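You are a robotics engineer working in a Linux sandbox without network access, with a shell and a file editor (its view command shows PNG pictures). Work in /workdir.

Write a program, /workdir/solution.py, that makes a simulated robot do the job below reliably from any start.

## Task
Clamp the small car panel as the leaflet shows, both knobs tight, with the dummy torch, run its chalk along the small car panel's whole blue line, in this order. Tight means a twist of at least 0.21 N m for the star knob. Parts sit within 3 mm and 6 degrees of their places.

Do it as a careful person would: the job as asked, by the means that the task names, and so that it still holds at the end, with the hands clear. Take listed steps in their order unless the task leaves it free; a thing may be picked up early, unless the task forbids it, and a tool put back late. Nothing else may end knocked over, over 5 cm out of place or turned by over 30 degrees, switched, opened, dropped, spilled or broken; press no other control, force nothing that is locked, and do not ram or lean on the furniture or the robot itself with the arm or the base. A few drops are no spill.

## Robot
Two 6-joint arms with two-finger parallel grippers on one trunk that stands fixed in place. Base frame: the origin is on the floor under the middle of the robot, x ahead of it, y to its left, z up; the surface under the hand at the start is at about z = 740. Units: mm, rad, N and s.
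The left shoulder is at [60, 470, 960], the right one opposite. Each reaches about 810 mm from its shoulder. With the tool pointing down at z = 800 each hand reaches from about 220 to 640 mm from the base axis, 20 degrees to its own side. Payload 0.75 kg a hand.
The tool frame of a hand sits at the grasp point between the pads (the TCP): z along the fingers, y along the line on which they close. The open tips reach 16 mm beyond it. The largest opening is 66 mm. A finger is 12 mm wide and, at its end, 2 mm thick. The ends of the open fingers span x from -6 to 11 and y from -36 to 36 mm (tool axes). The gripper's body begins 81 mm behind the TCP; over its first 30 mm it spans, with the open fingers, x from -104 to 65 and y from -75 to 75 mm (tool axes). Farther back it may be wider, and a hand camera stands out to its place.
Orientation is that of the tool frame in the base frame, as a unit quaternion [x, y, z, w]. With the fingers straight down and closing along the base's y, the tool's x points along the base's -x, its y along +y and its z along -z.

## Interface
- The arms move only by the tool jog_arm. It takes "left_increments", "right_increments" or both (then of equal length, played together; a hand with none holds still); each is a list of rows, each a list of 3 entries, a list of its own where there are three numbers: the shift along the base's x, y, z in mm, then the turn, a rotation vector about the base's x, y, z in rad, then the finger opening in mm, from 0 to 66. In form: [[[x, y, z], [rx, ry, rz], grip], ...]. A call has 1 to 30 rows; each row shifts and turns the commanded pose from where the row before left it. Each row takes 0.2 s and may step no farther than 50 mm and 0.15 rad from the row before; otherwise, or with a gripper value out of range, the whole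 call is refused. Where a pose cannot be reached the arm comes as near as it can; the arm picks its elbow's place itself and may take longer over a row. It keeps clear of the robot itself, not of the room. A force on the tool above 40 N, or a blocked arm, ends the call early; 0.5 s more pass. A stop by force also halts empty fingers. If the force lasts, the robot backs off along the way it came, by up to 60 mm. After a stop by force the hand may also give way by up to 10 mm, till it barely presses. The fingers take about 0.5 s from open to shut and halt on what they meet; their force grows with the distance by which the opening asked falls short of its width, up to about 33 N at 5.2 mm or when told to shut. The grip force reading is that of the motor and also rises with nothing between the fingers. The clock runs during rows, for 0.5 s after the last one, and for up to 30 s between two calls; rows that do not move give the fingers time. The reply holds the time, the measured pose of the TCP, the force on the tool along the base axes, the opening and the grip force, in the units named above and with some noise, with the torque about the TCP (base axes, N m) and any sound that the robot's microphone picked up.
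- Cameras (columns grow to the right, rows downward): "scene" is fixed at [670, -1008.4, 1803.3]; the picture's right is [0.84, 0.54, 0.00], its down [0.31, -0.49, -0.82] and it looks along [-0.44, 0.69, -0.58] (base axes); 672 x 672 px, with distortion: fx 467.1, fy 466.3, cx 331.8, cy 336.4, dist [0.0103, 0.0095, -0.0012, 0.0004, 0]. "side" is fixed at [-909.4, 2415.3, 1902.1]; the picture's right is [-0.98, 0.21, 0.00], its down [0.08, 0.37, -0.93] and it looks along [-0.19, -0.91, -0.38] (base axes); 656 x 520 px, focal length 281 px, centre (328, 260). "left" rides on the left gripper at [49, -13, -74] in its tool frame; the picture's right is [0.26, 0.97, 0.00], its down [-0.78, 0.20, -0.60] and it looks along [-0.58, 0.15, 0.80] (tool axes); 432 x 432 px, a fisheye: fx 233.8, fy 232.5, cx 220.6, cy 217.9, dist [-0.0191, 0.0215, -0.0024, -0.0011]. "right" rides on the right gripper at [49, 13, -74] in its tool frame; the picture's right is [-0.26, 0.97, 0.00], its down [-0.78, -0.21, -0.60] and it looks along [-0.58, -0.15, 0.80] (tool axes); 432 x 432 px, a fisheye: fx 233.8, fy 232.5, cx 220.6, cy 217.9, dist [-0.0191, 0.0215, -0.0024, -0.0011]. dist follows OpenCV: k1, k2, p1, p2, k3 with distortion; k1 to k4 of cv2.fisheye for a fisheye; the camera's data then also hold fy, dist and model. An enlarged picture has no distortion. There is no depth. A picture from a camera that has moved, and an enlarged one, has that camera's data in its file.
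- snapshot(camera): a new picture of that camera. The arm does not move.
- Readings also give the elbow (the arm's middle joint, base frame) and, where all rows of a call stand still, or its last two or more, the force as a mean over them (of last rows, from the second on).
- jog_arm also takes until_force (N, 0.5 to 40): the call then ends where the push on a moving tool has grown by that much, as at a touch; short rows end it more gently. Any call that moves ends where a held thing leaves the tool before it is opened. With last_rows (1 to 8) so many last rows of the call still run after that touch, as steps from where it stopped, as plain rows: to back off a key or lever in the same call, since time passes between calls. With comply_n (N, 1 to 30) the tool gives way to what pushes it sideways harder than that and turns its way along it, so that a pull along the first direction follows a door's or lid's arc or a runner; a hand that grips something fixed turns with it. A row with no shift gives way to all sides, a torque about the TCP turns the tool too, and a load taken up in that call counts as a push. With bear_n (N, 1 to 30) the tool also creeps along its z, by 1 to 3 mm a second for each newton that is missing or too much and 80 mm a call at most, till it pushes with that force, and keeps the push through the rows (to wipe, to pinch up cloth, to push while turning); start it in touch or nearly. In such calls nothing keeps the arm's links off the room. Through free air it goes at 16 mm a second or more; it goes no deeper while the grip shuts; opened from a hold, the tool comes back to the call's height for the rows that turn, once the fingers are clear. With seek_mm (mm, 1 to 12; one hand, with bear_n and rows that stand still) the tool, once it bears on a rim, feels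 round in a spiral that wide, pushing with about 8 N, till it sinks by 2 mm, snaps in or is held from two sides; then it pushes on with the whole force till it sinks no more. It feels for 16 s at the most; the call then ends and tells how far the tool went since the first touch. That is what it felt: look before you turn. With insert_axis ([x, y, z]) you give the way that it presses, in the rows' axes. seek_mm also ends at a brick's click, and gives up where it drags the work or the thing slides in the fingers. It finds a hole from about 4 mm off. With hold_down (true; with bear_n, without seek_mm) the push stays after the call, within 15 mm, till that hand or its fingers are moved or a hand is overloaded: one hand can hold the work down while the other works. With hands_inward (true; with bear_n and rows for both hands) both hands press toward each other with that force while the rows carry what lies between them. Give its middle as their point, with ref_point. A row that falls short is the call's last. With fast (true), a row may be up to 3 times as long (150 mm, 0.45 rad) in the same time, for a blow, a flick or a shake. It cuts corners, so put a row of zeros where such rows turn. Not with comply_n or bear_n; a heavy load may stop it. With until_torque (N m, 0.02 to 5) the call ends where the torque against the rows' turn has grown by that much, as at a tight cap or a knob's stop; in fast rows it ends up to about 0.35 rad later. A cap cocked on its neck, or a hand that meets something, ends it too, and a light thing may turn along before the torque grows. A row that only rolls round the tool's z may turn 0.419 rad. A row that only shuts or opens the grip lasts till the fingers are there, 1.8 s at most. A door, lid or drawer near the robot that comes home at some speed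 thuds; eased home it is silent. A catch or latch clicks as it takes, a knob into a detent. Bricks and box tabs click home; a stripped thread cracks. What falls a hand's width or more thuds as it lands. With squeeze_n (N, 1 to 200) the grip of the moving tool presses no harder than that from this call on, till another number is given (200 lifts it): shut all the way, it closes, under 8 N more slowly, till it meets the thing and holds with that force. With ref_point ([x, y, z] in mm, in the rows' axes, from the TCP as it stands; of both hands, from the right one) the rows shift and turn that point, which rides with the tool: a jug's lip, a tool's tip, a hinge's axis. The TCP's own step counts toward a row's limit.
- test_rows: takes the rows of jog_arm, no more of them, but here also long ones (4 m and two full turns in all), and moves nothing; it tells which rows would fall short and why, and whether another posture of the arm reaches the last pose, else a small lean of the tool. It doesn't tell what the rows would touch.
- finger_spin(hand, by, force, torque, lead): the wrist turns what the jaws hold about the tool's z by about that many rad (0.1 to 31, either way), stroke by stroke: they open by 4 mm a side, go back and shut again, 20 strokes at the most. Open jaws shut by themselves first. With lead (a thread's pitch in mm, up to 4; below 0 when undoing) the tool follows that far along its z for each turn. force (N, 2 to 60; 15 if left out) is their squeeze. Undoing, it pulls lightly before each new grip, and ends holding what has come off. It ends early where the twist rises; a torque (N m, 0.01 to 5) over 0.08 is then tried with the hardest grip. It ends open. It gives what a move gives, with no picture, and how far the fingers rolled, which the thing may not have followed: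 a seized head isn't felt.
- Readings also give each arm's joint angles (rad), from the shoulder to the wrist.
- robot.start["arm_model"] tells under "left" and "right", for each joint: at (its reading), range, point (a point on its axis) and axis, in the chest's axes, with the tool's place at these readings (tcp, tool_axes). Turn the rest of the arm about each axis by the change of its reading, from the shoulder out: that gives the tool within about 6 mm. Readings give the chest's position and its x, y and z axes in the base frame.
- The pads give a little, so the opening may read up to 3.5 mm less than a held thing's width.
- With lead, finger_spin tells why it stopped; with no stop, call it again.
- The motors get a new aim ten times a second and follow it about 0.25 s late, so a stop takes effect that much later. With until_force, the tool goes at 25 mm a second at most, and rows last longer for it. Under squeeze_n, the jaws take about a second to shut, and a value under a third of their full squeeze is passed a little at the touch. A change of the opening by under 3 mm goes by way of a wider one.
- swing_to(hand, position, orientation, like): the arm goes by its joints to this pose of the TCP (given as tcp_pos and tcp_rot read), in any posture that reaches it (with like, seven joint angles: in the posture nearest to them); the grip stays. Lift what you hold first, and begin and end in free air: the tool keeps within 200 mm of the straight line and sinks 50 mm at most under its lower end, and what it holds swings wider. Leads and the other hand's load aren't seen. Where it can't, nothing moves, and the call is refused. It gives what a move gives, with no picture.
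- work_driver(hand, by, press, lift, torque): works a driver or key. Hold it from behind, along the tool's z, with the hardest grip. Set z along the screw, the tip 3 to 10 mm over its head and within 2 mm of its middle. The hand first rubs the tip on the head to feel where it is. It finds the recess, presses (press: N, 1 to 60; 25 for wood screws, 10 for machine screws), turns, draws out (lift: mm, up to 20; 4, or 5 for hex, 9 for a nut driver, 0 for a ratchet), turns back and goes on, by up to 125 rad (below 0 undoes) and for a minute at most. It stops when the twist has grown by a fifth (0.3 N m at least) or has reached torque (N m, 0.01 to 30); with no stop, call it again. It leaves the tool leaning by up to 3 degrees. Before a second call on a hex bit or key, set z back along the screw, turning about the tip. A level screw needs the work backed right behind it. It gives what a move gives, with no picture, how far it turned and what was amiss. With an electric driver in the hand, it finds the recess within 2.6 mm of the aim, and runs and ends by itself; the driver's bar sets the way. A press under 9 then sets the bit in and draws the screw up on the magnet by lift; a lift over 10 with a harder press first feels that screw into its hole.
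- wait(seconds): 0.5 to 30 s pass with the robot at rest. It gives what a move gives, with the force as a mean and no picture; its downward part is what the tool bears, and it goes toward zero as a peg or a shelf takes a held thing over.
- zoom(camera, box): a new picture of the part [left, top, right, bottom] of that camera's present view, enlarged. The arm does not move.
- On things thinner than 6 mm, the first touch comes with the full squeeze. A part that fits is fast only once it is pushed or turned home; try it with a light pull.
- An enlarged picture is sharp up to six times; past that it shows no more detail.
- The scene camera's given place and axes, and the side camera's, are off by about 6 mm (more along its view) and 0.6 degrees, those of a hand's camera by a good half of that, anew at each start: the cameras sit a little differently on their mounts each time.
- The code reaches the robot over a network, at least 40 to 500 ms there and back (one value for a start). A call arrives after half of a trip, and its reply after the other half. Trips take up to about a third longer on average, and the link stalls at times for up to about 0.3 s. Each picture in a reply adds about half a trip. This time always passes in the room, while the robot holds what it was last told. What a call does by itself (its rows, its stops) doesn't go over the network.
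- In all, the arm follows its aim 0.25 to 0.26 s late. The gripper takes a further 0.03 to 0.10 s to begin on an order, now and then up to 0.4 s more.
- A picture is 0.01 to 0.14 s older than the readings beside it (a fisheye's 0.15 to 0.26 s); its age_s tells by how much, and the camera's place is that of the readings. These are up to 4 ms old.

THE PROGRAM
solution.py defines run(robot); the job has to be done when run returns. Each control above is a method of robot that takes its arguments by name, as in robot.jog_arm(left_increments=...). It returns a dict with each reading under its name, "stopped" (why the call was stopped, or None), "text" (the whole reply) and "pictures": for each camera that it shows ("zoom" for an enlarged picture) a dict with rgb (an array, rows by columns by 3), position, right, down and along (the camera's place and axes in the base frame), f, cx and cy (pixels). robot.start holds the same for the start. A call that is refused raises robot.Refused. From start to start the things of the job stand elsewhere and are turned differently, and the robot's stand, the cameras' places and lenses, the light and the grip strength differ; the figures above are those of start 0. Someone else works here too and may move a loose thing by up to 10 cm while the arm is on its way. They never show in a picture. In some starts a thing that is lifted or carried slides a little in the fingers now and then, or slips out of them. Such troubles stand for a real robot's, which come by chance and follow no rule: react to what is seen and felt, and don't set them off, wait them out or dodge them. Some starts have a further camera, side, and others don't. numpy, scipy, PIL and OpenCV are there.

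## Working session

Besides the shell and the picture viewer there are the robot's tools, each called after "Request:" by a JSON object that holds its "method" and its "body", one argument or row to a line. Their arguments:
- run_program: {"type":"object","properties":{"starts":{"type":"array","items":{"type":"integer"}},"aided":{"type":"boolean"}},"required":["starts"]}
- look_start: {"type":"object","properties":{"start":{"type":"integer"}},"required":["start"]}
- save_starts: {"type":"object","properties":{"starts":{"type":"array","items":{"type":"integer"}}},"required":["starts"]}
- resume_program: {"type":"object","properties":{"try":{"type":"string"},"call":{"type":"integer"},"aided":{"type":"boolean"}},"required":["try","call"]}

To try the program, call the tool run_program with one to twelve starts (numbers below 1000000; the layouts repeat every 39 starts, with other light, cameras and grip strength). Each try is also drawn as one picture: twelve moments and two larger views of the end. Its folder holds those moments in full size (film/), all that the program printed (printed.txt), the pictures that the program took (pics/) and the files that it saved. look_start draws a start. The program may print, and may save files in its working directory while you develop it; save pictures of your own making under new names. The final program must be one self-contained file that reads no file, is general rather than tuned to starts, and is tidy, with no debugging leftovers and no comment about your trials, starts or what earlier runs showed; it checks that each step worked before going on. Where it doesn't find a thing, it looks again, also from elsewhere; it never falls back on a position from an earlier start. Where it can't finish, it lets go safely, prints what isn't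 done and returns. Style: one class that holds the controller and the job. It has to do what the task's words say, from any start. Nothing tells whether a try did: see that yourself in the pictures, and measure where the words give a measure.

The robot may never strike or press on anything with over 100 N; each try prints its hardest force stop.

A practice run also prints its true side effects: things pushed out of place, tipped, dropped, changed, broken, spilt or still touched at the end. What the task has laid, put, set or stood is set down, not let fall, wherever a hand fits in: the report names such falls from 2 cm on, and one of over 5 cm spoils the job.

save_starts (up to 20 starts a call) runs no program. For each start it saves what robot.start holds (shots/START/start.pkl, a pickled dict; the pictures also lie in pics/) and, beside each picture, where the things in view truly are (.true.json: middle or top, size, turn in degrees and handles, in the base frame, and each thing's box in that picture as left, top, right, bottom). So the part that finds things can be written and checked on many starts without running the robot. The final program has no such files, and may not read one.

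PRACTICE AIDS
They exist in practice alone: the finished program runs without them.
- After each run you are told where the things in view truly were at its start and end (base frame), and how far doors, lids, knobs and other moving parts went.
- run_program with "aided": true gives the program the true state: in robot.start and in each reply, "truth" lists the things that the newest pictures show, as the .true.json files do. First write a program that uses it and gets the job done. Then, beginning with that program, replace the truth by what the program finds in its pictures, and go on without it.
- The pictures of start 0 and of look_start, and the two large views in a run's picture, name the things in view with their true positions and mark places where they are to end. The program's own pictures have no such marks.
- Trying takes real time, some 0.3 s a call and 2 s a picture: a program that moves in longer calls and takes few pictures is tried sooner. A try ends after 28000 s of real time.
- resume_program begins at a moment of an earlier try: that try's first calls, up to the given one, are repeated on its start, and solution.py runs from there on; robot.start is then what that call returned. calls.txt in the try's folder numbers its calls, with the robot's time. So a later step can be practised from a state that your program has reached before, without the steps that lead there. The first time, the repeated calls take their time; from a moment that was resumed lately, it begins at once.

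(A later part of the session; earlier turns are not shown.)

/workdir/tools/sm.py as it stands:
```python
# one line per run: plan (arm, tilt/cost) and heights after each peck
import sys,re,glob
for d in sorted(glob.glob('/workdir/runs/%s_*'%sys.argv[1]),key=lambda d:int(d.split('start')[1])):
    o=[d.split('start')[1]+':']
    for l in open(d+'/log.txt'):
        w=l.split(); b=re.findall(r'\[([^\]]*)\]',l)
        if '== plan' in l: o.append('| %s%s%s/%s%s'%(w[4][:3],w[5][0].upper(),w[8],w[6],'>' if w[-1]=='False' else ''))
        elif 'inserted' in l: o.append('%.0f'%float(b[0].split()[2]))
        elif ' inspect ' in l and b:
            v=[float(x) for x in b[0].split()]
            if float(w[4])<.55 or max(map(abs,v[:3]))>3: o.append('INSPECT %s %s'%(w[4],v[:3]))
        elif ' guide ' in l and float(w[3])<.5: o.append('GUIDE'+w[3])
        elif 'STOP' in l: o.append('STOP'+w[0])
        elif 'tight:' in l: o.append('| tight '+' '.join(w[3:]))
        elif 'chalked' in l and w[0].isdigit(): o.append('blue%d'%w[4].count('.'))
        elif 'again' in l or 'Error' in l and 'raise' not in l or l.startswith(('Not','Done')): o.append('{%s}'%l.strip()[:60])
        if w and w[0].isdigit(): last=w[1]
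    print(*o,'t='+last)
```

```bash
cd /workdir; python3 tools/sm.py 044
```

```text
24: | raiL5/2.7> | raiR23/0.1 GUIDE0.49 51 0 | raiL9/0.1 52 -1 | pinL9/3.4 14 1 | pinR0/2.4 14 1 | panL18/0.0 9 -1 | strR9/2.6> | strL18/0.0 29 -1 | strR-18/2.1 30 1 | colR18/2.5> | colL18/0.0 22 22 18 -2 | colR36/0.3 GUIDE0.45 19 0 | knoL41/0.9 2 -1 | knoR23/0.0 GUIDE0.37 2 -2 | tight right 0.37 thread -0.4 | tight left 0.42 thread -0.8 | chaR32/0.6 49 -2 blue0 t=1488
25: | raiL9/2.5> {the rail is not where it was; trying again} | raiL5/3.4> | raiR18/0.0 59 52 2 | raiL32/0.3 GUIDE0.47 50 1 | pinL36/4.6> | pinR0/1.9 14 -0 | pinL14/4.0 14 0 | panL54/1.2 10 1 | strR9/3.9 {the fingers were held up beside the strap; trying again} | strR18/6.3> {the fingers were held up beside the strap; trying again} {the strap had to be drawn clear; trying again} | strR14/3.6> | strL41/1.1 30 0 | strR-4/1.5 30 17 1 | colR54/1.1 20 -0 | colR18/0.0 17 1 | knoR32/0.3 2 0 | knoR18/0.0 1 -1 | tight right 0.42 thread -0.8 | tight left 0.45 thread 0.0 | chaR32/0.4 49 4 blue0 t=1747
61: | strR18/0.0 | raiL-23/6.1> | raiR54/2.7 GUIDE0.0 60 60 60 54 2 INSPECT 0.87 [3.4, 2.3, 2.0] | raiL-9/0.8 53 1 | pinL18/10.0> | pinR32/7.5 13 2 | pinL9/3.3 15 0 | panL50/0.9 8 1 | strR45/4.0 38 38 38 30 3 INSPECT 0.49 [3.0, 3.6, 10.8] INSPECT 0.74 [3.8, -1.5, 4.5] INSPECT 0.69 [0.7, -0.3, 5.6] INSPECT 0.65 [0.4, -0.4, 7.6] INSPECT 0.63 [0.7, -0.8, 8.0] INSPECT 0.79 [3.5, -1.2, 1.9] | strR18/0.2 30 0 | colR50/5.8 18 -0 | colR23/0.0 17 -1 | knoR50/1.2 11 11 11 11 11 11 11 11 11 2 2 | knoR23/0.0 GUIDE0.45 3 -2 | tight left 0.38 thread -0.2 | tight left 0.38 thread -0.8 | chaR32/0.5 48 5 blue0 t=2013
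```

```bash
cd /workdir && grep -hE "MARK" runs/044_start24/log.txt | tr '\n' ';'; echo; grep -E "strap" runs/044_start61/log.txt | grep -vE "held|locate" | cut -c1-100 | sed -n 2,50p; grep -E "inserted knob" runs/044_start61/log.txt | cut -c1-70 | head -11; grep -nE "again|== plan strap|== drag|locate strap" runs/044_start25/log.txt | cut -c1-150 | head -24; cat runs/044_start25/printed.txt; grep -vE "^[0-9]" runs/044_start25/log.txt
```

```text
61 118 MARK parts real 177 cpu 37;62 119 MARK torch real 178 cpu 37;195 288 MARK rail real 422 cpu 59;281 379 MARK pin real 566 cpu 65;322 431 MARK panel real 637 cpu 67;441 579 MARK strap real 870 cpu 80;578 732 MARK collar real 1136 cpu 92;660 822 MARK knob real 1278 cpu 97;941 1350 MARK knobs real 2717 cpu 99;1092 1481 MARK line real 3015 cpu 115;1095 1488 MARK clear real 3021 cpu 115;
62 132 == lay out strap 14.1 3.0 66
62 132 == plan strap right 0.0 tilt 18 [-0.0, 0.0, 0.0] [ 384.9 -306.3  745. ] 0 [ 310. -182.  740.]
407 621 == plan strap right 4.0 tilt 45 [0.0, 0.0, 0.0] [ 310.1 -181.3  740. ] 0 [590.   15.2 788.1]
440 679 inserted strap [-0.3  1.5 37.7] [-0.5  0.  -0.1] entry 35.8
447 686 inserted strap [ 0.3 -1.3 37.7] [-1.8 -1.2  0.4] entry 35.8
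457 698 inserted strap [ 0.3  1.8 37.6] [-1.4 -1.1 -0.1] entry 35.8
467 708 inserted strap [-0.8 -3.2 30. ] [-1.3 -0.5  0.5] entry 35.8
474 715 inserted strap [-0.  -2.5  3. ] [ 0.6 -0.4  0.7] entry 35.8
477 721 inspect strap 0.49 [  3.    3.6  10.8   1.9  -1.4 -14.3]
477 721 == swing in strap left 2.8 30.65 [17.2 -8.4  0.2] [ 4.6 -4.6 -7.6]
481 733 inspect strap 0.74 [  3.8  -1.5   4.5   4.4  -1.  -19.1]
493 748 inspect strap 0.69 [  0.7  -0.3   5.6   5.3   0.6 -25.4]
495 750 inspect strap 0.65 [  0.4  -0.4   7.6   4.9  -0.1 -24.2]
497 752 inspect strap 0.63 [  0.7  -0.8   8.    4.4   1.3 -19.2]
499 754 inspect strap 0.79 [ 3.5 -1.2  1.9 -0.  -2.6  2.6]
502 759 inspect strap 0.81 [ 2.3 -1.2  0.1 -0.5 -1.   1.8]
502 759 == plan strap right 0.2 tilt 18 [-0.0, 0.0, 0.0] [ 419.2 -191.4  738.4] 0 [387.4  34.9 779.1
536 806 inserted strap [ 0.  -0.4 30.3] [-0.6 -0.2 -0.3] entry 35.8
547 819 inserted strap [ 1.  -0.7  0. ] [ 0.3 -0.4 -0.3] entry 35.8
550 823 inspect strap 0.87 [ 1.2  0.7 -0.5 -0.2 -0.2 -0.3]
551 826 MARK strap real 1249 cpu 95
666 983 inserted knob [ 0.3 -0.3 10.7] [-0.2  1.  -0.3] entry 8.3
671 989 inserted knob [-0.2  0.1 10.6] [-0.4 -0.4 -0.9] entry 8.3
678 996 inserted knob [ 3.1 -1.  10.7] [-0.6  0.  -0.3] entry 8.3
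688 1010 inserted knob [-1.3  2.5 10.6] [-0.2  1.   0.4] entry 8.3
699 1024 inserted knob [-1.  -0.8 10.9] [-0.4  0.3 -0.2] entry 8.3
707 1032 inserted knob [ 1.3  0.9 10.8] [-0.4  0.2 -0.5] entry 8.3
715 1041 inserted knob [ 2.9 -0.3 10.8] [-0.5  0.3 -0.6] entry 8.3
723 1050 inserted knob [ 0.6 -1.4 10.9] [-0.1  0.4 -0.1] entry 8.3
729 1056 inserted knob [ 3.6 -2.8 10.9] [-0.  -0.5 -0.6] entry 8.3
740 1070 inserted knob [-3.3  2.3  1.8] [-0.7 -0.3  0.1] entry 8.3
742 1071 inserted knob [-3.2  2.   1.6] [-0.6 -0.3 -0. ] entry 8.3
21:the rail is not where it was; trying again
302:369 509 == plan strap right 3.9 tilt 9 [-0.0, -0.0, 0.0] [ 274.6 -397.1  739.2] 0 [ 505.2 -201.   778.5] True
305:375 531 locate strap 0.75 [ 0.3 -4.4  2.7 -0.7  0.   0. ]
308:381 536 locate strap 0.75 [-0.  -0.1  0.9  0.2 -0.6  0. ]
312:the fingers were held up beside the strap; trying again
313:384 541 == plan strap right 6.3 tilt 18 [0.0, 0.0, -0.0] [ 274.8 -401.6  742.9] 0 [280. -28. 740.] False
315:388 558 locate strap 0.85 [-0.4  2.2 -1.   0.1  0.6 -0.2]
318:394 564 locate strap 0.76 [ 1.  -0.1  0.7  0.4 -1.3 -0. ]
322:the fingers were held up beside the strap; trying again
323:397 569 == drag strap right 2.0 [ 275.3 -399.5  759.7] [-24.2 -14.    0. ]
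325:401 590 locate strap 0.94 [-1.  -0.1 -1.2  1.   1.2  0. ]
337:the strap had to be drawn clear; trying again
341:416 612 == plan strap right 3.6 tilt 14 [0.0, 0.0, 0.0] [ 422.9 -327.9  745.6] 0 [280. -14. 740.] False
343:420 629 locate strap 0.9 [-0.1  0.6  2.8  0.3 -1.   0.6]
345:425 634 locate strap 0.9 [-0.3  0.   0.9  0.2  0.7 -0.1]
361:442 657 == plan strap left 1.1 tilt 41 [0.0, -0.0, -0.0] [280.7 -10.9 740. ] 0 [516.7   2.7 778.5] True
364:448 669 locate strap 0.7 [-2.4 -0.3  0.3 -0.2  0.5  0.3]
367:454 675 locate strap 0.58 [-0.3 -0.   0.3 -0.1 -0.2  0.2]
402:488 714 == plan strap right 1.5 tilt -4 [-0.0, -0.0, -0.0] [ 269.6 -403.7  740.2] 0 [ 505.2 -201.   778.5] True
405:494 726 locate strap 0.91 [ 0.1 -1.1  2.1 -0.4  0.1 -0.3]
408:500 731 locate strap 0.84 [ 0.6 -0.4  0.7  0.5 -0.8  0.1]
the rail is not where it was; trying again
the fingers were held up beside the strap; trying again
the fingers were held up beside the strap; trying again
the strap had to be drawn clear; trying again
```

```bash
cd /workdir && for d in runs/044_* runs/038_* runs/036_*; do echo $d $(grep MARK $d/log.txt | tail -1) $(stat -c '%y' $d/mark_parts.pkl $d/log.txt $d/film.png | cut -c12-19); done; sh tools/r.sh 044_start25 375 397 '' 120; cat src/92_knob.py src/93_chalk.py
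```

```text
runs/044_start24 1095 1488 MARK clear real 3021 cpu 115 05:25:58 06:13:22 00:00:00
runs/044_start25 1222 1747 MARK clear real 3492 cpu 163 05:25:58 06:21:13 00:00:00
runs/044_start61 1309 2013 MARK clear real 4023 cpu 132 05:26:00 06:30:03 00:00:00
runs/038_start20 1432 1838 MARK clear real 3335 cpu 148 02:55:42 03:48:22 00:00:00
runs/038_start21 1194 2066 MARK clear real 3682 cpu 126 02:55:57 03:54:08 00:00:00
runs/038_start22 361 563 MARK clear real 772 cpu 61 02:55:48 03:05:39 00:00:00
runs/038_start23 1153 2003 MARK clear real 3561 cpu 139 02:55:59 03:52:08 00:00:00
runs/036_start18 304 510 MARK clear real 752 cpu 48 01:00:24 01:09:11 00:00:00
runs/036_start48 1215 2199 MARK clear real 4387 cpu 86 01:00:27 02:09:49 00:00:00
runs/036_start49 414 577 MARK clear real 997 cpu 59 00:59:59 01:12:35 00:00:00
runs/036_start56 1347 1999 MARK clear real 4348 cpu 172 00:59:53 02:08:27 00:00:00
runs/036_start7 639 936 MARK clear real 1580 cpu 70 01:00:05 01:22:18 00:00:00
runs/036_start8 660 945 MARK clear real 1472 cpu 105 00:59:38 01:20:31 00:00:00
375 531 locate strap 0.75 [ 0.3 -4.4  2.7 -0.7  0.   0. ]
377 534   hover [-3.8  1.3 -1.5] [0. 0. 0.] [-0.4  0.5 -0.1]
378 535   hover [-1.1 -0.2  0.2] [-3.4  1.2 -1.3] [-0.4  0.6 -0.1]
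381 536 locate strap 0.75 [-0.  -0.1  0.9  0.2 -0.6  0. ]
381 536   lower [ -0.9  -0.3 -12.2] [0. 0.] [ 1.4 -0.7  1.8]
382 538   lower [-0.8 -0.6 -8.8] [0.5 0.6] [ 1.1 -0.4  2.3]
383 538   lower [ 0.3 -0.3 -6.9] [16.   2.8] [-4.2  0.1 17.8]
384 541 == plan strap right 6.3 tilt 18 [0.0, 0.0, -0.0] [ 274.8 -401.6  742.9] 0 [280. -28. 740.] False
384 541 route 0.6 1 [ 275. -382.  803.] [ 273. -385.  821.] [ 273. -385.  809.]
388 558 locate strap 0.85 [-0.4  2.2 -1.   0.1  0.6 -0.2]
390 562   hover [-6. -1. -1.] [0. 0. 0.] [0.2 0.9 0.1]
391 563   hover [0.4 0.7 0.1] [-5.4 -0.9 -0.9] [0.1 0.7 0. ]
394 564 locate strap 0.76 [ 1.  -0.1  0.7  0.4 -1.3 -0. ]
394 564   lower [  2.5  -0.3 -13.4] [0. 0.] [-1.   0.8  2. ]
395 566   lower [ 1.4  0.6 -9.6] [-1.   0.2] [-0.3 -0.8  1. ]
396 566   lower [ 0.6  0.8 -7.7] [23.1  2.3] [-8.  -5.7 25.1]
397 569 == drag strap right 2.0 [ 275.3 -399.5  759.7] [-24.2 -14.    0. ]
397 569 route 0.6 1 [ 277. -384.  802.] [ 274. -397.  831.] [ 274. -397.  819.]
    # ------------------------------------------------------------ the knobs

    def plan_stroke(self, knob):
        """The arm and the holds, 15 degrees apart and clockwise, that turn a knob farthest with least effort."""
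        poses = np.array([shift(*knob.pose[:2, 3], self.jig[Z, 3] + z) for z in (SEATS['knob'].place[Z], COLLAR_TOP)])
        options = []
        for arm, tilt in ((arm, tilt) for arm in self.arms for tilt in np.arange(-0.6, 0.95, 0.1)):
            holds = turn(Z, -around(24)) @ shift(z=KNOB_GRIP) @ turn(Y, np.pi - tilt) @ inv(PINCH)
            costs = self.effort(arm, knob, poses, holds, 10).max(0)
            for first, count in zip(*grid(range(24), (2, 4, 8, 12, 16))):
                arc = np.arange(first, first + count + 1) % 24
                options.append((costs[arc].max() + 24 / count, arm, holds[arc]))
        cost, arm, holds = min(options, key=lambda option: option[0])
        if np.isinf(cost):
            raise RuntimeError('no hand can turn a knob')
        self.trace('stroke plan', arm.name, round(cost, 1), 15 * (len(holds) - 1), 'tilt', round(np.degrees(-np.arcsin(holds[0][2, 0]))))  #DBG
        return arm, holds

    def stroke(self, arm, centre, holds, free=None):
        """Grip a knob, turn it through the holds and let go.

        Given the twists of a free turn, go in half steps, stop when it is tight, and give the twists beyond those.
        """
        arc = motor_joints(arm, shift(*centre) @ holds)
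        self.follow(arm, arc[:1], 25)
        self.set_grip(arm, 0)
        def st(tag):  #DBG
            self.trace(tag, apply(self.tool(arm), PINCH[:3, 3]) - centre - [0, 0, KNOB_GRIP], round(np.degrees(heading(self.tool(arm) @ inv(holds[0])))), self.reading(arm, 'ft_force'), self.reading(arm, 'ft_torque').tolist(), self.reading(arm, 'width'), [(t['yaw'], t['centre'][2]) for t in self.robot.truth if 'knob' in t['name']])  #DBG
        st('  shut')  #DBG
        if abs(self.reading(arm, 'width') - HOLDS['knob'].width) > 5:
            self.set_grip(arm, KNOB_GAPE)
            self.rise(arm, 40)
            raise LookupError('the fingers missed the knob')
        twists = []
        if free is None:
            self.follow(arm, arc[1:])
        else:
            half_steps = (arc[:-1, None] + np.diff(arc, axis=0)[:, None] * [[0.5], [1]]).reshape(-1, 6)
            for joints, usual in zip(half_steps, free):
                self.follow(arm, [joints])
                twists.append(self.reading(arm, 'ft_torque')[Z] - usual)
                if is_tight(twists):
                    break
            self.trace('  twists', np.round(twists, 2).tolist())  #DBG
        st('  turned')  #DBG
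        self.set_grip(arm, KNOB_GAPE)
        if not is_tight(twists):
            self.follow(arm, arc[-2::-1], 40)
        return twists

    def screw_down(self, knob):
        """Feel the first stroke for how a knob runs free, and the last ones for how it takes hold."""
        arm, holds = self.plan_stroke(knob)
        arm.grip = KNOB_GAPE
        self.travel(arm, shift(*knob.pose[:3, 3] + [0, 0, 22]) @ holds[0])
        self.confirm(arm, knob)
        self.hover(arm, shift(*knob.pose[:3, 3] + [0, 0, 16]) @ holds[0], PINCH[:3, 3], 2)
        free, thread = None, knob.seat[Z, 3] - COLLAR_TOP
        while thread > -4 * PITCH:
            knob.seat[Z, 3] = COLLAR_TOP + max(thread, 0)
            knob.pose[Z, 3] = self.pose_of(knob)[Z, 3]
            centre = knob.pose[:3, 3]
            thread -= PITCH * (len(holds) - 1) / 24
            if free is None:
                twists = free = self.stroke(arm, centre, holds, np.zeros(2 * len(holds)))
            else:
                twists = self.stroke(arm, centre, holds, free if thread < PITCH / 2 else None)
            if is_tight(twists):
                self.trace('tight:', arm.name, round(max(twists), 2), 'thread', round(thread, 1))  #DBG
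                knob.tight = True
                return self.rise(arm, 40)
        raise RuntimeError('a knob would not come tight')

    def tighten(self):
        self.mount('knob')
        for knob in sorted(self.known('knob'), key=lambda knob: knob.pose[Y, 3], reverse=self.arms[1].parked):
            if not knob.tight:
                self.screw_down(knob)

    # ------------------------------------------------------------ the torch

    def plan_chalk(self, torch, top):
        """Choose the arm, its hold on the torch, and the hand's tilts along the line."""
        heights, angles = grid([105, 120], np.arange(0.25, 1, 0.1))
        holds = shift(z=heights) @ turn(Y, np.pi - angles) @ inv(PINCH)
        slants, turns = np.arange(-0.2, 0.8, 0.025), spins('torch')
        line, normals = blue_line(7, top)
        options = []
        for arm in self.arms:
            poses = np.array([facing(arm, point, 0) @ turn(Y, np.pi - slants) for point in line])
            steepness = poses[..., :3, Z] @ normals[..., None]
            leads = self.effort(arm, torch, poses, holds, 10) + np.where(steepness > 0.17, 3 - 3 * steepness, np.inf)
            takes = self.effort(arm, torch, settled(torch) @ turns, holds, 75)
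            costs = takes.min(0) + leads.min(1).mean(0) + heights / 15 + 2 * np.abs(angles - 0.55)
            best = costs.argmin()
            hold = turns[takes[:, best].argmin()] @ holds[best]
            options.append(Bag(cost=costs[best], thing=torch, arm=arm, take=hold, hold=hold,
                               tilts=angles[best] + slants[leads[..., best].argmin(1)]))
        plan = min(options, key=lambda option: option.cost)
        self.trace('== plan chalk', plan.arm.name, round(plan.cost - 7, 1), 'hold', round(np.degrees(-np.arcsin(plan.hold[2, 0]))), 'hand', np.degrees(plan.tilts).round())  #DBG
        return plan

    @staticmethod
    def chalk(arm):
        """The centre of the chalk's round end, in the tool frame."""
        return apply(arm.in_hand, [0, 0, CHALK_RADIUS])

    def pointing(self, arm, point, tilt):
        """The tool pose that has the chalk at a point."""
        return within_reach(arm, facing(arm, point, tilt) @ shift(*-self.chalk(arm)), REACH + 3)

    def draw(self, arm, path, press):
        """Lead the chalk along a path of (point, normal, tilt), aiming so many mm under the surface."""
        above = [motor_joints(arm, self.pointing(arm, point + [0, 0, 16], tilt)) for point, _, tilt in path]
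        self.follow(arm, above[len(path) // 2::-2])
        point, normal, tilt = path[0]
        self.hover(arm, self.pointing(arm, point + [0, 0, 8], tilt), self.chalk(arm), 1.2)
        last = above[0]
        for point, normal, tilt in [(point + [0, 0, 4], 0 * normal, tilt), path[0], *path, path[-1]]:
            joints = motor_joints(arm, self.pointing(arm, point, tilt))
            arm.sense = np.clip(arm.sense + (joints - last) / 0.003, -1, 1)
            joints = motor_joints(arm, self.pointing(arm, point + arm.bias - press * normal, tilt))
            self.send(arm, [forward(arm, joints + lead(joints, arm.sense, self.load(arm)))])
            self.check_hold(arm, [self.picture(arm)])
            last = motor_joints(arm, self.pointing(arm, point, tilt))
            miss = point - apply(self.tool(arm), self.chalk(arm))
            arm.bias = np.clip(arm.bias + 0.4 * (miss - normal * max(miss @ normal, -2)), -9, 9)
            self.trace('  draw', miss - normal * (miss @ normal), round(-miss @ normal, 1), 'bias', arm.bias, 'sense', arm.sense[:3], self.reading(arm, 'ft_force'))  #DBG
        self.follow(arm, above[:len(path) // 2:-2], rests=2)

    def blue_left(self, top):
        """How many of fifty points along the line are not seen to be chalked, from either side."""
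        line, normals = blue_line(50, top)
        chalked = np.zeros(len(line), bool)
        for arm in sorted(self.arms, key=lambda arm: arm.parked):
            if chalked.all():
                break
            picture = self.close_up(self.look_at(arm, top[:3, 3], 190, 0.2, roll=2.0 * arm.side), top[:3, 3], 85)
            sight = fit([picture], LINE, top, spread([3, 3, 1], 0.01), (4, 3, 2, 1))
            points = apply(sight.pose @ inv(top), line)
            pixels = project(picture, points)[None]
            yellow = sample(coloured(picture, 'yellow') * open_view(picture), pixels)[0] > 0.5
            chalked |= yellow & (((picture.pose[:3, 3] - points) * normals).sum(1) > 0)
            self.show('line', [picture], LINE, sight, [])  #DBG
            self.trace('chalked', round(sight.score, 2), ''.join('#' if one else '.' for one in chalked))  #DBG
        return (~chalked).sum()

    def use_torch(self, top, press):
        """Take the torch from its holder, run its chalk along the line and put it back."""
        self.recover('torch')
        if not self.known('holder'):
            raise RuntimeError("the torch's holder is nowhere to be seen")
        torch, holder = self.known('torch') + self.known('holder')
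        if torch.stance:
            plan = self.fetch(torch, holder.pose @ spins('torch'))
            self.insert(plan.arm, upright(plan.goal))
        plan = self.plan_chalk(torch, top)
        arm = plan.arm
        self.pick(plan)
        holder.pose[:2, 3] = torch.pose[:2, 3]
        self.travel(arm, self.pointing(arm, apply(top, [0, 0, 22]), plan.tilts[3]))
        line, normals = blue_line(41, self.sight_guide(arm, LINE, top))
        path = list(zip(line + CHALK_RADIUS * normals, normals, np.interp(np.linspace(0, 6, 41), range(7), plan.tilts)))
        self.draw(arm, path[::1 if norm(line[0] - arm.shoulder) > norm(line[-1] - arm.shoulder) else -1], press)
        self.insert(arm, holder.pose @ turn(Z, heading(torch.pose)))

    def chalk_line(self):
        """Chalk the blue line till no blue is left."""
        top = self.jig @ shift(*SEATS['panel'].place) @ shift(z=DOME_TOP)
        for press in (2.5, 4, 6):
            self.use_torch(top, press)
            if not self.blue_left(top):
                return
        raise RuntimeError('the blue line is not chalked from end to end')
```

```bash
cd /workdir && for d in runs/031_* runs/035_* runs/030_*; do echo $d $(grep MARK $d/log.txt | tail -1) $(stat -c '%y' $d/mark_parts.pkl $d/mark_survey.pkl $d/log.txt 2>/dev/null | cut -c12-19); done; ls runs | cut -c1-3 | uniq -c | awk '$1>5' | tr '\n' ' '; free -g | head -2; df -h /workdir | tail -1
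```

```text
runs/031_start1 1260 1610 MARK chalk real 2945 cpu 72 19:41:37
runs/031_start13 1437 2028 MARK chalk real 3500 cpu 71 19:51:29
runs/031_start15 1155 1655 MARK chalk real 2858 cpu 56 19:40:06
runs/031_start17 1687 2504 MARK chalk real 4188 cpu 88 20:02:48
runs/031_start18 214 426 MARK error real 524 cpu 33 19:01:18
runs/031_start4 730 1048 MARK error real 1312 cpu 54 19:14:58
runs/031_start5 1738 2712 MARK chalk real 4679 cpu 75 20:11:08
runs/031_start8 739 937 MARK error real 1297 cpu 46 19:14:11
runs/035_start0 61 125 MARK parts real 275 cpu 48 23:02:36 23:23:15
runs/035_start13 1263 1748 MARK clear real 4064 cpu 90 23:03:38 00:06:50
runs/035_start18 290 488 MARK clear real 882 cpu 53 23:03:51 23:14:02
runs/035_start2 368 578 MARK panel real 1067 cpu 59 23:02:56 23:34:48
runs/035_start3 350 536 MARK panel real 994 cpu 56 23:03:45 23:35:38
runs/035_start5 1444 2332 MARK clear real 4932 cpu 102 23:02:51 00:20:12
runs/035_start7 61 134 MARK parts real 269 cpu 48 23:03:49 23:24:38
runs/035_start8 293 456 MARK clear real 844 cpu 63 23:02:17 23:12:05
runs/030_start11 1057 1817 MARK chalk real 2154 cpu 20 18:41:33
      6 015       8 029       8 031       8 035       6 036                total        used        free      shared  buff/cache   available
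Mem:               3           0           2           0           0           3
/dev/vda        252G   16G   66G  20% /
```

```bash
cd /workdir && for s in 0 2 3 7; do tail -n 2 runs/035_start$s/log.txt | cut -c1-120; cat runs/035_start$s/printed.txt | tail -2; done; free -m; cat /sys/fs/cgroup/memory.max /sys/fs/cgroup/memory.peak /sys/fs/cgroup/memory.events 2>/dev/null; cat tools/sv.py | head -30; cat src/5_motion.py | head -75
```

```text
RuntimeError: not found near clue
610 923 FAILED panel not found near clue
RuntimeError: not found near clue
836 1352 FAILED torch not found near clue
818 1281 inserted torch [-1.5 -5.6  1.4] [0.  1.8 0. ] entry 55.0 slide
820 1286 RECOVERED torch
RuntimeError: not found near clue
530 914 FAILED panel not found near clue
               total        used        free      shared  buff/cache   available
Mem:            3984         375        2986          13         877        3609
Swap:              0           0           0
# offline search on the pictures that a run pickled at take_stock
from st import *
from common import *
KIND={'jig rail':'rail','locating pin':'pin','small car panel':'panel','jig strap':'strap','thrust collar':'collar','star knob':'knob','dummy torch':'torch'}
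def stock(run,n=None):
    f=sorted(glob.glob('/workdir/runs/%s/dbg/*_stock.pkl'%run)); f=f[0] if n is None else [x for x in f if int(x.split('/')[-1][:4])<=int(n)][-1]
    d,P,T=pickle.load(open(f,'rb')); j=Job.__new__(Job); vars(j).update(d); j.trace=lambda *w:None; j.T=T; j.surveyed=bool(j.things)
    for p in P: p.image=cv2.GaussianBlur(np.float32(p.rgb),(0,0),0.8); Job.register(p)
    return j,P
if __name__=='__main__':
  for run in sys.argv[1:]:
    j,P=stock(run); t=time.time()
    if os.environ.get('V'): j.trace=lambda *w:print('  ',*w) if w[0] in('search',) and w[1] in os.environ['V'] else None
    j.map_ground(P); j.take_stock(P,PARTS); T=truth(int(run.split('start')[1])%39)
    print(run,'t%.0f'%(time.time()-t),*['%s%d %.0f(%.2f)'%(x.kind,x.stance,min([norm(j.middle(x)-t['centre']) for t in T if KIND.get(t['name'])==x.kind],default=-1),x.merit) for x in j.things if x.kind!='holder'],'truth',sum(t['name'] in KIND for t in T))
    pickle.dump((0,{k:v for k,v in vars(j).items() if k not in('trace','room','cands')}),open('/workdir/runs/%s/new_survey.pkl'%run,'wb'))
class Job:
    """Drives the robot through the job. A step that cannot be done raises RuntimeError."""

    def __init__(self, robot):
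        self.robot = robot
        self.readings = dict(robot.start)
        self.arms = [self.new_arm('left', 1), self.new_arm('right', -1)]
        self.table = 740.0
        self.jig = self.room = self.clue = None
        self.things, self.failures, self.misses, self.surveyed = [], [], 0, False

    def new_arm(self, name, side):
        start = self.robot.start
        camera = start['pictures'][name]
        mount = shift(*camera['position'])
        axes = np.column_stack([camera[key] for key in ('right', 'down', 'along')])
        mount[:3, :3] = Rotation.from_matrix(axes).as_matrix()
        arm = Bag(name=name, side=side, shoulder=np.add(start['chest position'], start['arm_model'][name]['point'][1]),
                  flaws=np.zeros(8), sense=np.zeros(6), bias=np.zeros(3), grip=OPEN, held=None, in_hand=None,
                  taken=None, parked=False, jolted=False)
        arm.command = self.read_tool(arm)
        arm.mount = inv(arm.command) @ mount
        return arm

    # ------------------------------------------------------------ readings

    def reading(self, arm, name):
        return np.array(self.readings[f'{arm.name}_{name}'])

    def read_tool(self, arm):
        pose = shift(*self.reading(arm, 'tcp_pos'))
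        pose[:3, :3] = Rotation.from_quat(self.reading(arm, 'tcp_rot')).as_matrix()
        return pose

    def tool(self, arm):
        return true_tool(arm, self.read_tool(arm))

    def picture(self, arm, box=None):
        """A picture from a hand's camera, or an enlarged part of it."""
        if box is None:
            data = self.robot.snapshot(camera=arm.name)['pictures'][arm.name]
        else:
            data = self.robot.zoom(camera=arm.name, box=[int(value) for value in box])['pictures']['zoom']
        picture = Bag(image=cv2.GaussianBlur(np.float32(data['rgb']), (0, 0), 0.8), grain=None, hues=None, arm=arm,
                      focal=np.array([data['f'], data.get('fy', data['f'])]),
                      centre=np.array([data['cx'], data['cy']]) - 0.5,
                      fisheye=[*data['dist'][::-1], 1] if data.get('model') == 'fisheye' else None,
                      read=self.read_tool(arm), opening=float(self.reading(arm, 'width')))
        if box is None:
            arm.sample = picture
        return self.register(picture)

    @staticmethod
    def register(picture):
        """Work out where a picture was taken from, by what is known of its arm."""
        tool = true_tool(picture.arm, picture.read)
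        picture.pose = tool @ picture.arm.mount
        picture.screens = [(finger_shape(picture.opening), tool)]
        return picture

    def close_up(self, wide, point, radius):
        """An enlarged picture of what lies within a radius of a point."""
        size = np.array(wide.image.shape[1::-1])
        half = np.clip(radius * wide.focal[0] / norm(point - wide.pose[:3, 3]), 36, 120)
        middle = np.clip(project(wide, point), half, size - half)
        return self.picture(wide.arm, [*(middle - half), *(middle + half)])

    # ------------------------------------------------------------ moving

    def send(self, arm, commands, rests=0):
        """Jog through commanded poses. Gives the reason if the robot stopped early."""
        rows, last, trouble = [], arm.command, None
        for command in commands:
            step = gap(last, command)
            count = int(max(norm(step[:3]) / 48, norm(step[3:]) / 0.145)) + 1
```

```bash
cd /workdir && cat src/4_maps.py; sed -n '/def map_ground/,$p' src/6_calib.py src/7_find.py | head -190
```

```text
# ---------------------------------------------------------------- the bench from above

CELL = 2.0
TERRACES = np.r_[0:30:5, 40:260:20]
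MAP_X, MAP_Y = np.meshgrid(np.arange(180, 900, CELL), np.arange(-700, 720, CELL))


def cell_of(points):
    """The map's (row, column) indices of points."""
    index = np.round((np.asarray(points)[..., :2] - [MAP_X[0, 0], MAP_Y[0, 0]]) / CELL).astype(int)
    return np.clip(index[..., 1], 0, MAP_X.shape[0] - 1), np.clip(index[..., 0], 0, MAP_X.shape[1] - 1)


def depth(mask):
    """How far each cell lies within a mask."""
    return CELL * np.minimum(cv2.distanceTransform(np.uint8(mask), cv2.DIST_L2, 5), 999)


def grown(mask, margin):
    return depth(mask == 0) <= margin if margin >= 0 else depth(mask) > -margin


def hull_of(mask):
    """The convex hull of a mask, without its specks and hairs."""
    mask = cv2.morphologyEx(np.uint8(mask), cv2.MORPH_OPEN, np.ones((3, 3)))
    _, labels, stats, _ = cv2.connectedComponentsWithStats(mask)
    points = cv2.findNonZero(mask * (stats[labels, cv2.CC_STAT_AREA] > 800))
    return cv2.fillConvexPoly(0 * mask, cv2.convexHull(points), 1) > 0


def open_view(picture):
    """1 for the pixels that the fingers leave free."""
    rows, columns = picture.image.shape[:2]
    pixels = np.dstack(np.meshgrid(range(columns), range(rows)))
    mask = framed(picture, pixels) > silhouette(picture, *picture.screens[0])
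    return cv2.erode(np.float32(mask), np.ones((5, 5)))


def from_above(picture, layers, z):
    """Layers of a picture laid out on the map at a height, and how well the picture shows each cell."""
    points = np.dstack([MAP_X, MAP_Y, np.full(MAP_X.shape, z)])
    pixels = project(picture, points)
    rays = picture.pose[:3, 3] - points
    return sample(layers, pixels), sample(open_view(picture), pixels) * (rays[..., 2] / norm(rays, axis=2)) ** 4


def overlay(pictures, layers, z):
    views = [from_above(picture, layer, z) for picture, layer in zip(pictures, layers)]
    total = sum(np.atleast_3d(values) * weight[..., None] for values, weight in views)
    return total / (sum(weight for _, weight in views)[..., None] + 0.01)


def tint(colours):
    """Log ratios of red to green and of green to blue, and log brightness."""
    red, green, blue = np.moveaxis(np.log(colours + 8), -1, 0)
    return np.stack([red - green, green - blue, (red + green + blue) / 3], -1)


def coloured(picture, name):
    """1 for the pixels of a colour.

    Tints count from that of the jig's plate, in units of the wood's yellowness, and brightness from that of the wood.
    """
    if picture.hues is None:
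        picture.hues = (tint(picture.image) - picture.arm.cast) / [picture.arm.warmth, picture.arm.warmth, 1]
    red, yellow, light = np.moveaxis(picture.hues, -1, 0)
    window = np.ones((int(picture.focal[0] / 8),) * 2)
    warmer = cv2.morphologyEx(cv2.blur(yellow, (3, 3)), cv2.MORPH_TOPHAT, window)
    lighter = cv2.morphologyEx(light, cv2.MORPH_TOPHAT, np.ones((61, 61)))
    return np.float32(dict(wood=(np.abs(yellow - 1.05) < 0.4) & (np.abs(red - 0.52 * yellow) < 0.22),
                           blue=(yellow < -0.4) & (red < -0.2),
                           ink=yellow - 1.3 * red < -0.8,
                           grey=(np.abs(yellow - 0.15) < 0.5) & (np.abs(red) < 0.35),
                           yellow=(yellow > 0.9) & (yellow - 1.9 * red > 0.55),
                           gold=(yellow + warmer > 2.1) & (red > 0.25 * yellow),
                           red=red - 0.52 * yellow > 1.3,
                           dark=light < -0.85,
                           pale=(np.abs(yellow - 0.15) < 0.5) & (lighter > 0.25),
                           shade=cv2.morphologyEx(light, cv2.MORPH_BLACKHAT, np.ones((15, 15))) > 0.12)[name])


def silhouette(picture, form, pose):
    mask = np.zeros(picture.image.shape[:2], np.uint8)
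    for corners in form.hulls:
        pixels = np.clip(project(picture, apply(pose, corners)), -9999, 9999)
        cv2.fillConvexPoly(mask, cv2.convexHull(pixels.round().astype(np.int32)), 1)
    return mask


def contrast(picture, form, pose, names, known):
    """How much more of some colours lies within a shape's silhouette than just round it, known solids aside."""
    inner = silhouette(picture, form, pose)
    pixels = picture.focal[0] / norm(pose[:3, 3] - picture.pose[:3, 3])
    distance = cv2.distanceTransform(1 - inner, cv2.DIST_L2, 3)
    outer = (distance > 1 + pixels) & (distance < 3 + 6 * pixels)
    for other in known:
        outer &= silhouette(picture, *other) == 0
    colour, free = np.max([coloured(picture, name) for name in names], 0), open_view(picture)
    within, without = ((colour * free * zone).sum() / ((free * zone).sum() + 1) for zone in (inner, outer))
    return within - without


def patch(width, length, yaw, size):
    """A map kernel that is 1 inside a turned rectangle."""
    x, y = np.meshgrid(*[np.arange(-size, size + 1) * CELL] * 2)
    across, along = x * np.cos(yaw) + y * np.sin(yaw), y * np.cos(yaw) - x * np.sin(yaw)
    return np.float32((np.abs(across) <= width / 2) & (np.abs(along) <= length / 2))


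def rectangles(mask, width, length, border, count, allowed=True):
    """The poses (at height 0) where a rectangle best fills a mask while a border round it stays out."""
    size = int((np.hypot(width, length) / 2 + 1.5 * border) / CELL)
    yaws = around(72)[:36] if width != length else [0.0]
    best, best_yaw = np.full(mask.shape, -1.0), np.zeros(mask.shape)
    for yaw in yaws:
        inner = patch(width, length, yaw, size)
        outer = patch(width + 2 * border, length + 2 * border, yaw, size) - inner
        score = cv2.filter2D(np.float32(mask), -1, inner / inner.sum() - outer / outer.sum())
        best_yaw[score > best] = yaw
        best = np.maximum(best, score)
    poses, best = [], best * allowed
    while len(poses) < count and best.max() > 0.06:
        cell = np.unravel_index(best.argmax(), best.shape)
        poses.append(shift(MAP_X[cell], MAP_Y[cell]) @ turn(Z, best_yaw[cell]))
        local = apply(inv(poses[-1]), np.dstack([MAP_X, MAP_Y, 0 * MAP_X]))
        best[(np.abs(local[..., 0]) < width) & (np.abs(local[..., 1]) < max(0.7 * length, width))] = 0
    return poses


    def map_ground(self, pictures):
        """Map the bench, the trays on it, and the cells where either shows bare."""
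        wood, blue, shade = (overlay(pictures, [coloured(one, name) for one in pictures], self.table + z)[..., 0]
                             for name, z in (('wood', 0), ('blue', 7), ('shade', 5)))
        self.bare, self.shaded = wood + blue > 0.3, shade > 0.5
        self.bench = np.maximum.accumulate(np.maximum.accumulate(hull_of(wood > 0.6)[::-1], 0), 1)[::-1]
        self.built_up = np.zeros(MAP_X.shape, bool)
        self.trays = np.zeros(MAP_X.shape, bool)
        count, labels, stats, _ = cv2.connectedComponentsWithStats(np.uint8((blue > 0.4) & self.bench))
        for label in range(1, count):
            if stats[label, cv2.CC_STAT_AREA] * CELL ** 2 > 15000:
                self.trays |= hull_of(labels == label)
        self.ground = self.table + 5.0 * self.trays + PLATE * self.footprints(self.solids()[:1], 0)

    def map_heights(self):
        """Map how high the bench may be built up: the trays' rims and sockets, and clutter by how wide it is."""
        self.bare |= self.footprints(self.solids(), 7)
        self.shaded &= ~self.footprints(self.solids(*self.known('pin')), 14)
        rims = self.trays & (depth(self.trays) < 9)
        sockets = grown(grown(grown(self.shaded & (depth(self.trays) > 18), 4), -9), 5)
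        clutter = grown(self.bench, -30) & ~self.bare & ~self.trays
        self.built_up = grown(grown(grown(grown(clutter, -2), 12), -40), 30)
        self.heights = (self.ground + 5.0 * rims + 14.0 * sockets + np.clip(2 * (depth(clutter) - CELL), 0, 25)
                        + np.minimum(4 * depth(self.built_up), 250))
        self.room = np.dstack([depth(self.heights < self.table + step) for step in TERRACES])

    def known(self, kind):
        return [thing for thing in self.things if thing.kind == kind]

    def missing(self, kind):
        return PARTS[kind].count - len(self.known(kind))

    def free_seats(self, kind):
        """The seats, in the jig's frame, that still lack a part of a kind."""
        seats = [shift(*np.multiply(SEATS[kind].place, [side, 1, 1])) for side in (1, -1)[:PARTS[kind].count]]
        taken = [thing.seat[X, 3] for thing in self.known(kind) if thing.seat is not None]
        return [seat for seat in seats if all(abs(seat[X, 3] - x) > 50 for x in taken)]

    def take_stock(self, pictures, kinds):
        """Find the missing parts of some kinds, as far as the pictures show them."""
        for kind in kinds:
            if self.missing(kind):
                found = self.search(pictures, kind)[:self.missing(kind)]
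                self.things += found
                if found and kind == 'torch' and not found[0].stance:
                    foot = found[0].pose[:2, 3]
                    self.things = [thing for thing in self.things if thing.kind != 'holder']
                    self.things.append(self.new_thing('holder', shift(*foot, self.ground[cell_of(foot)])))
                self.map_heights()
```

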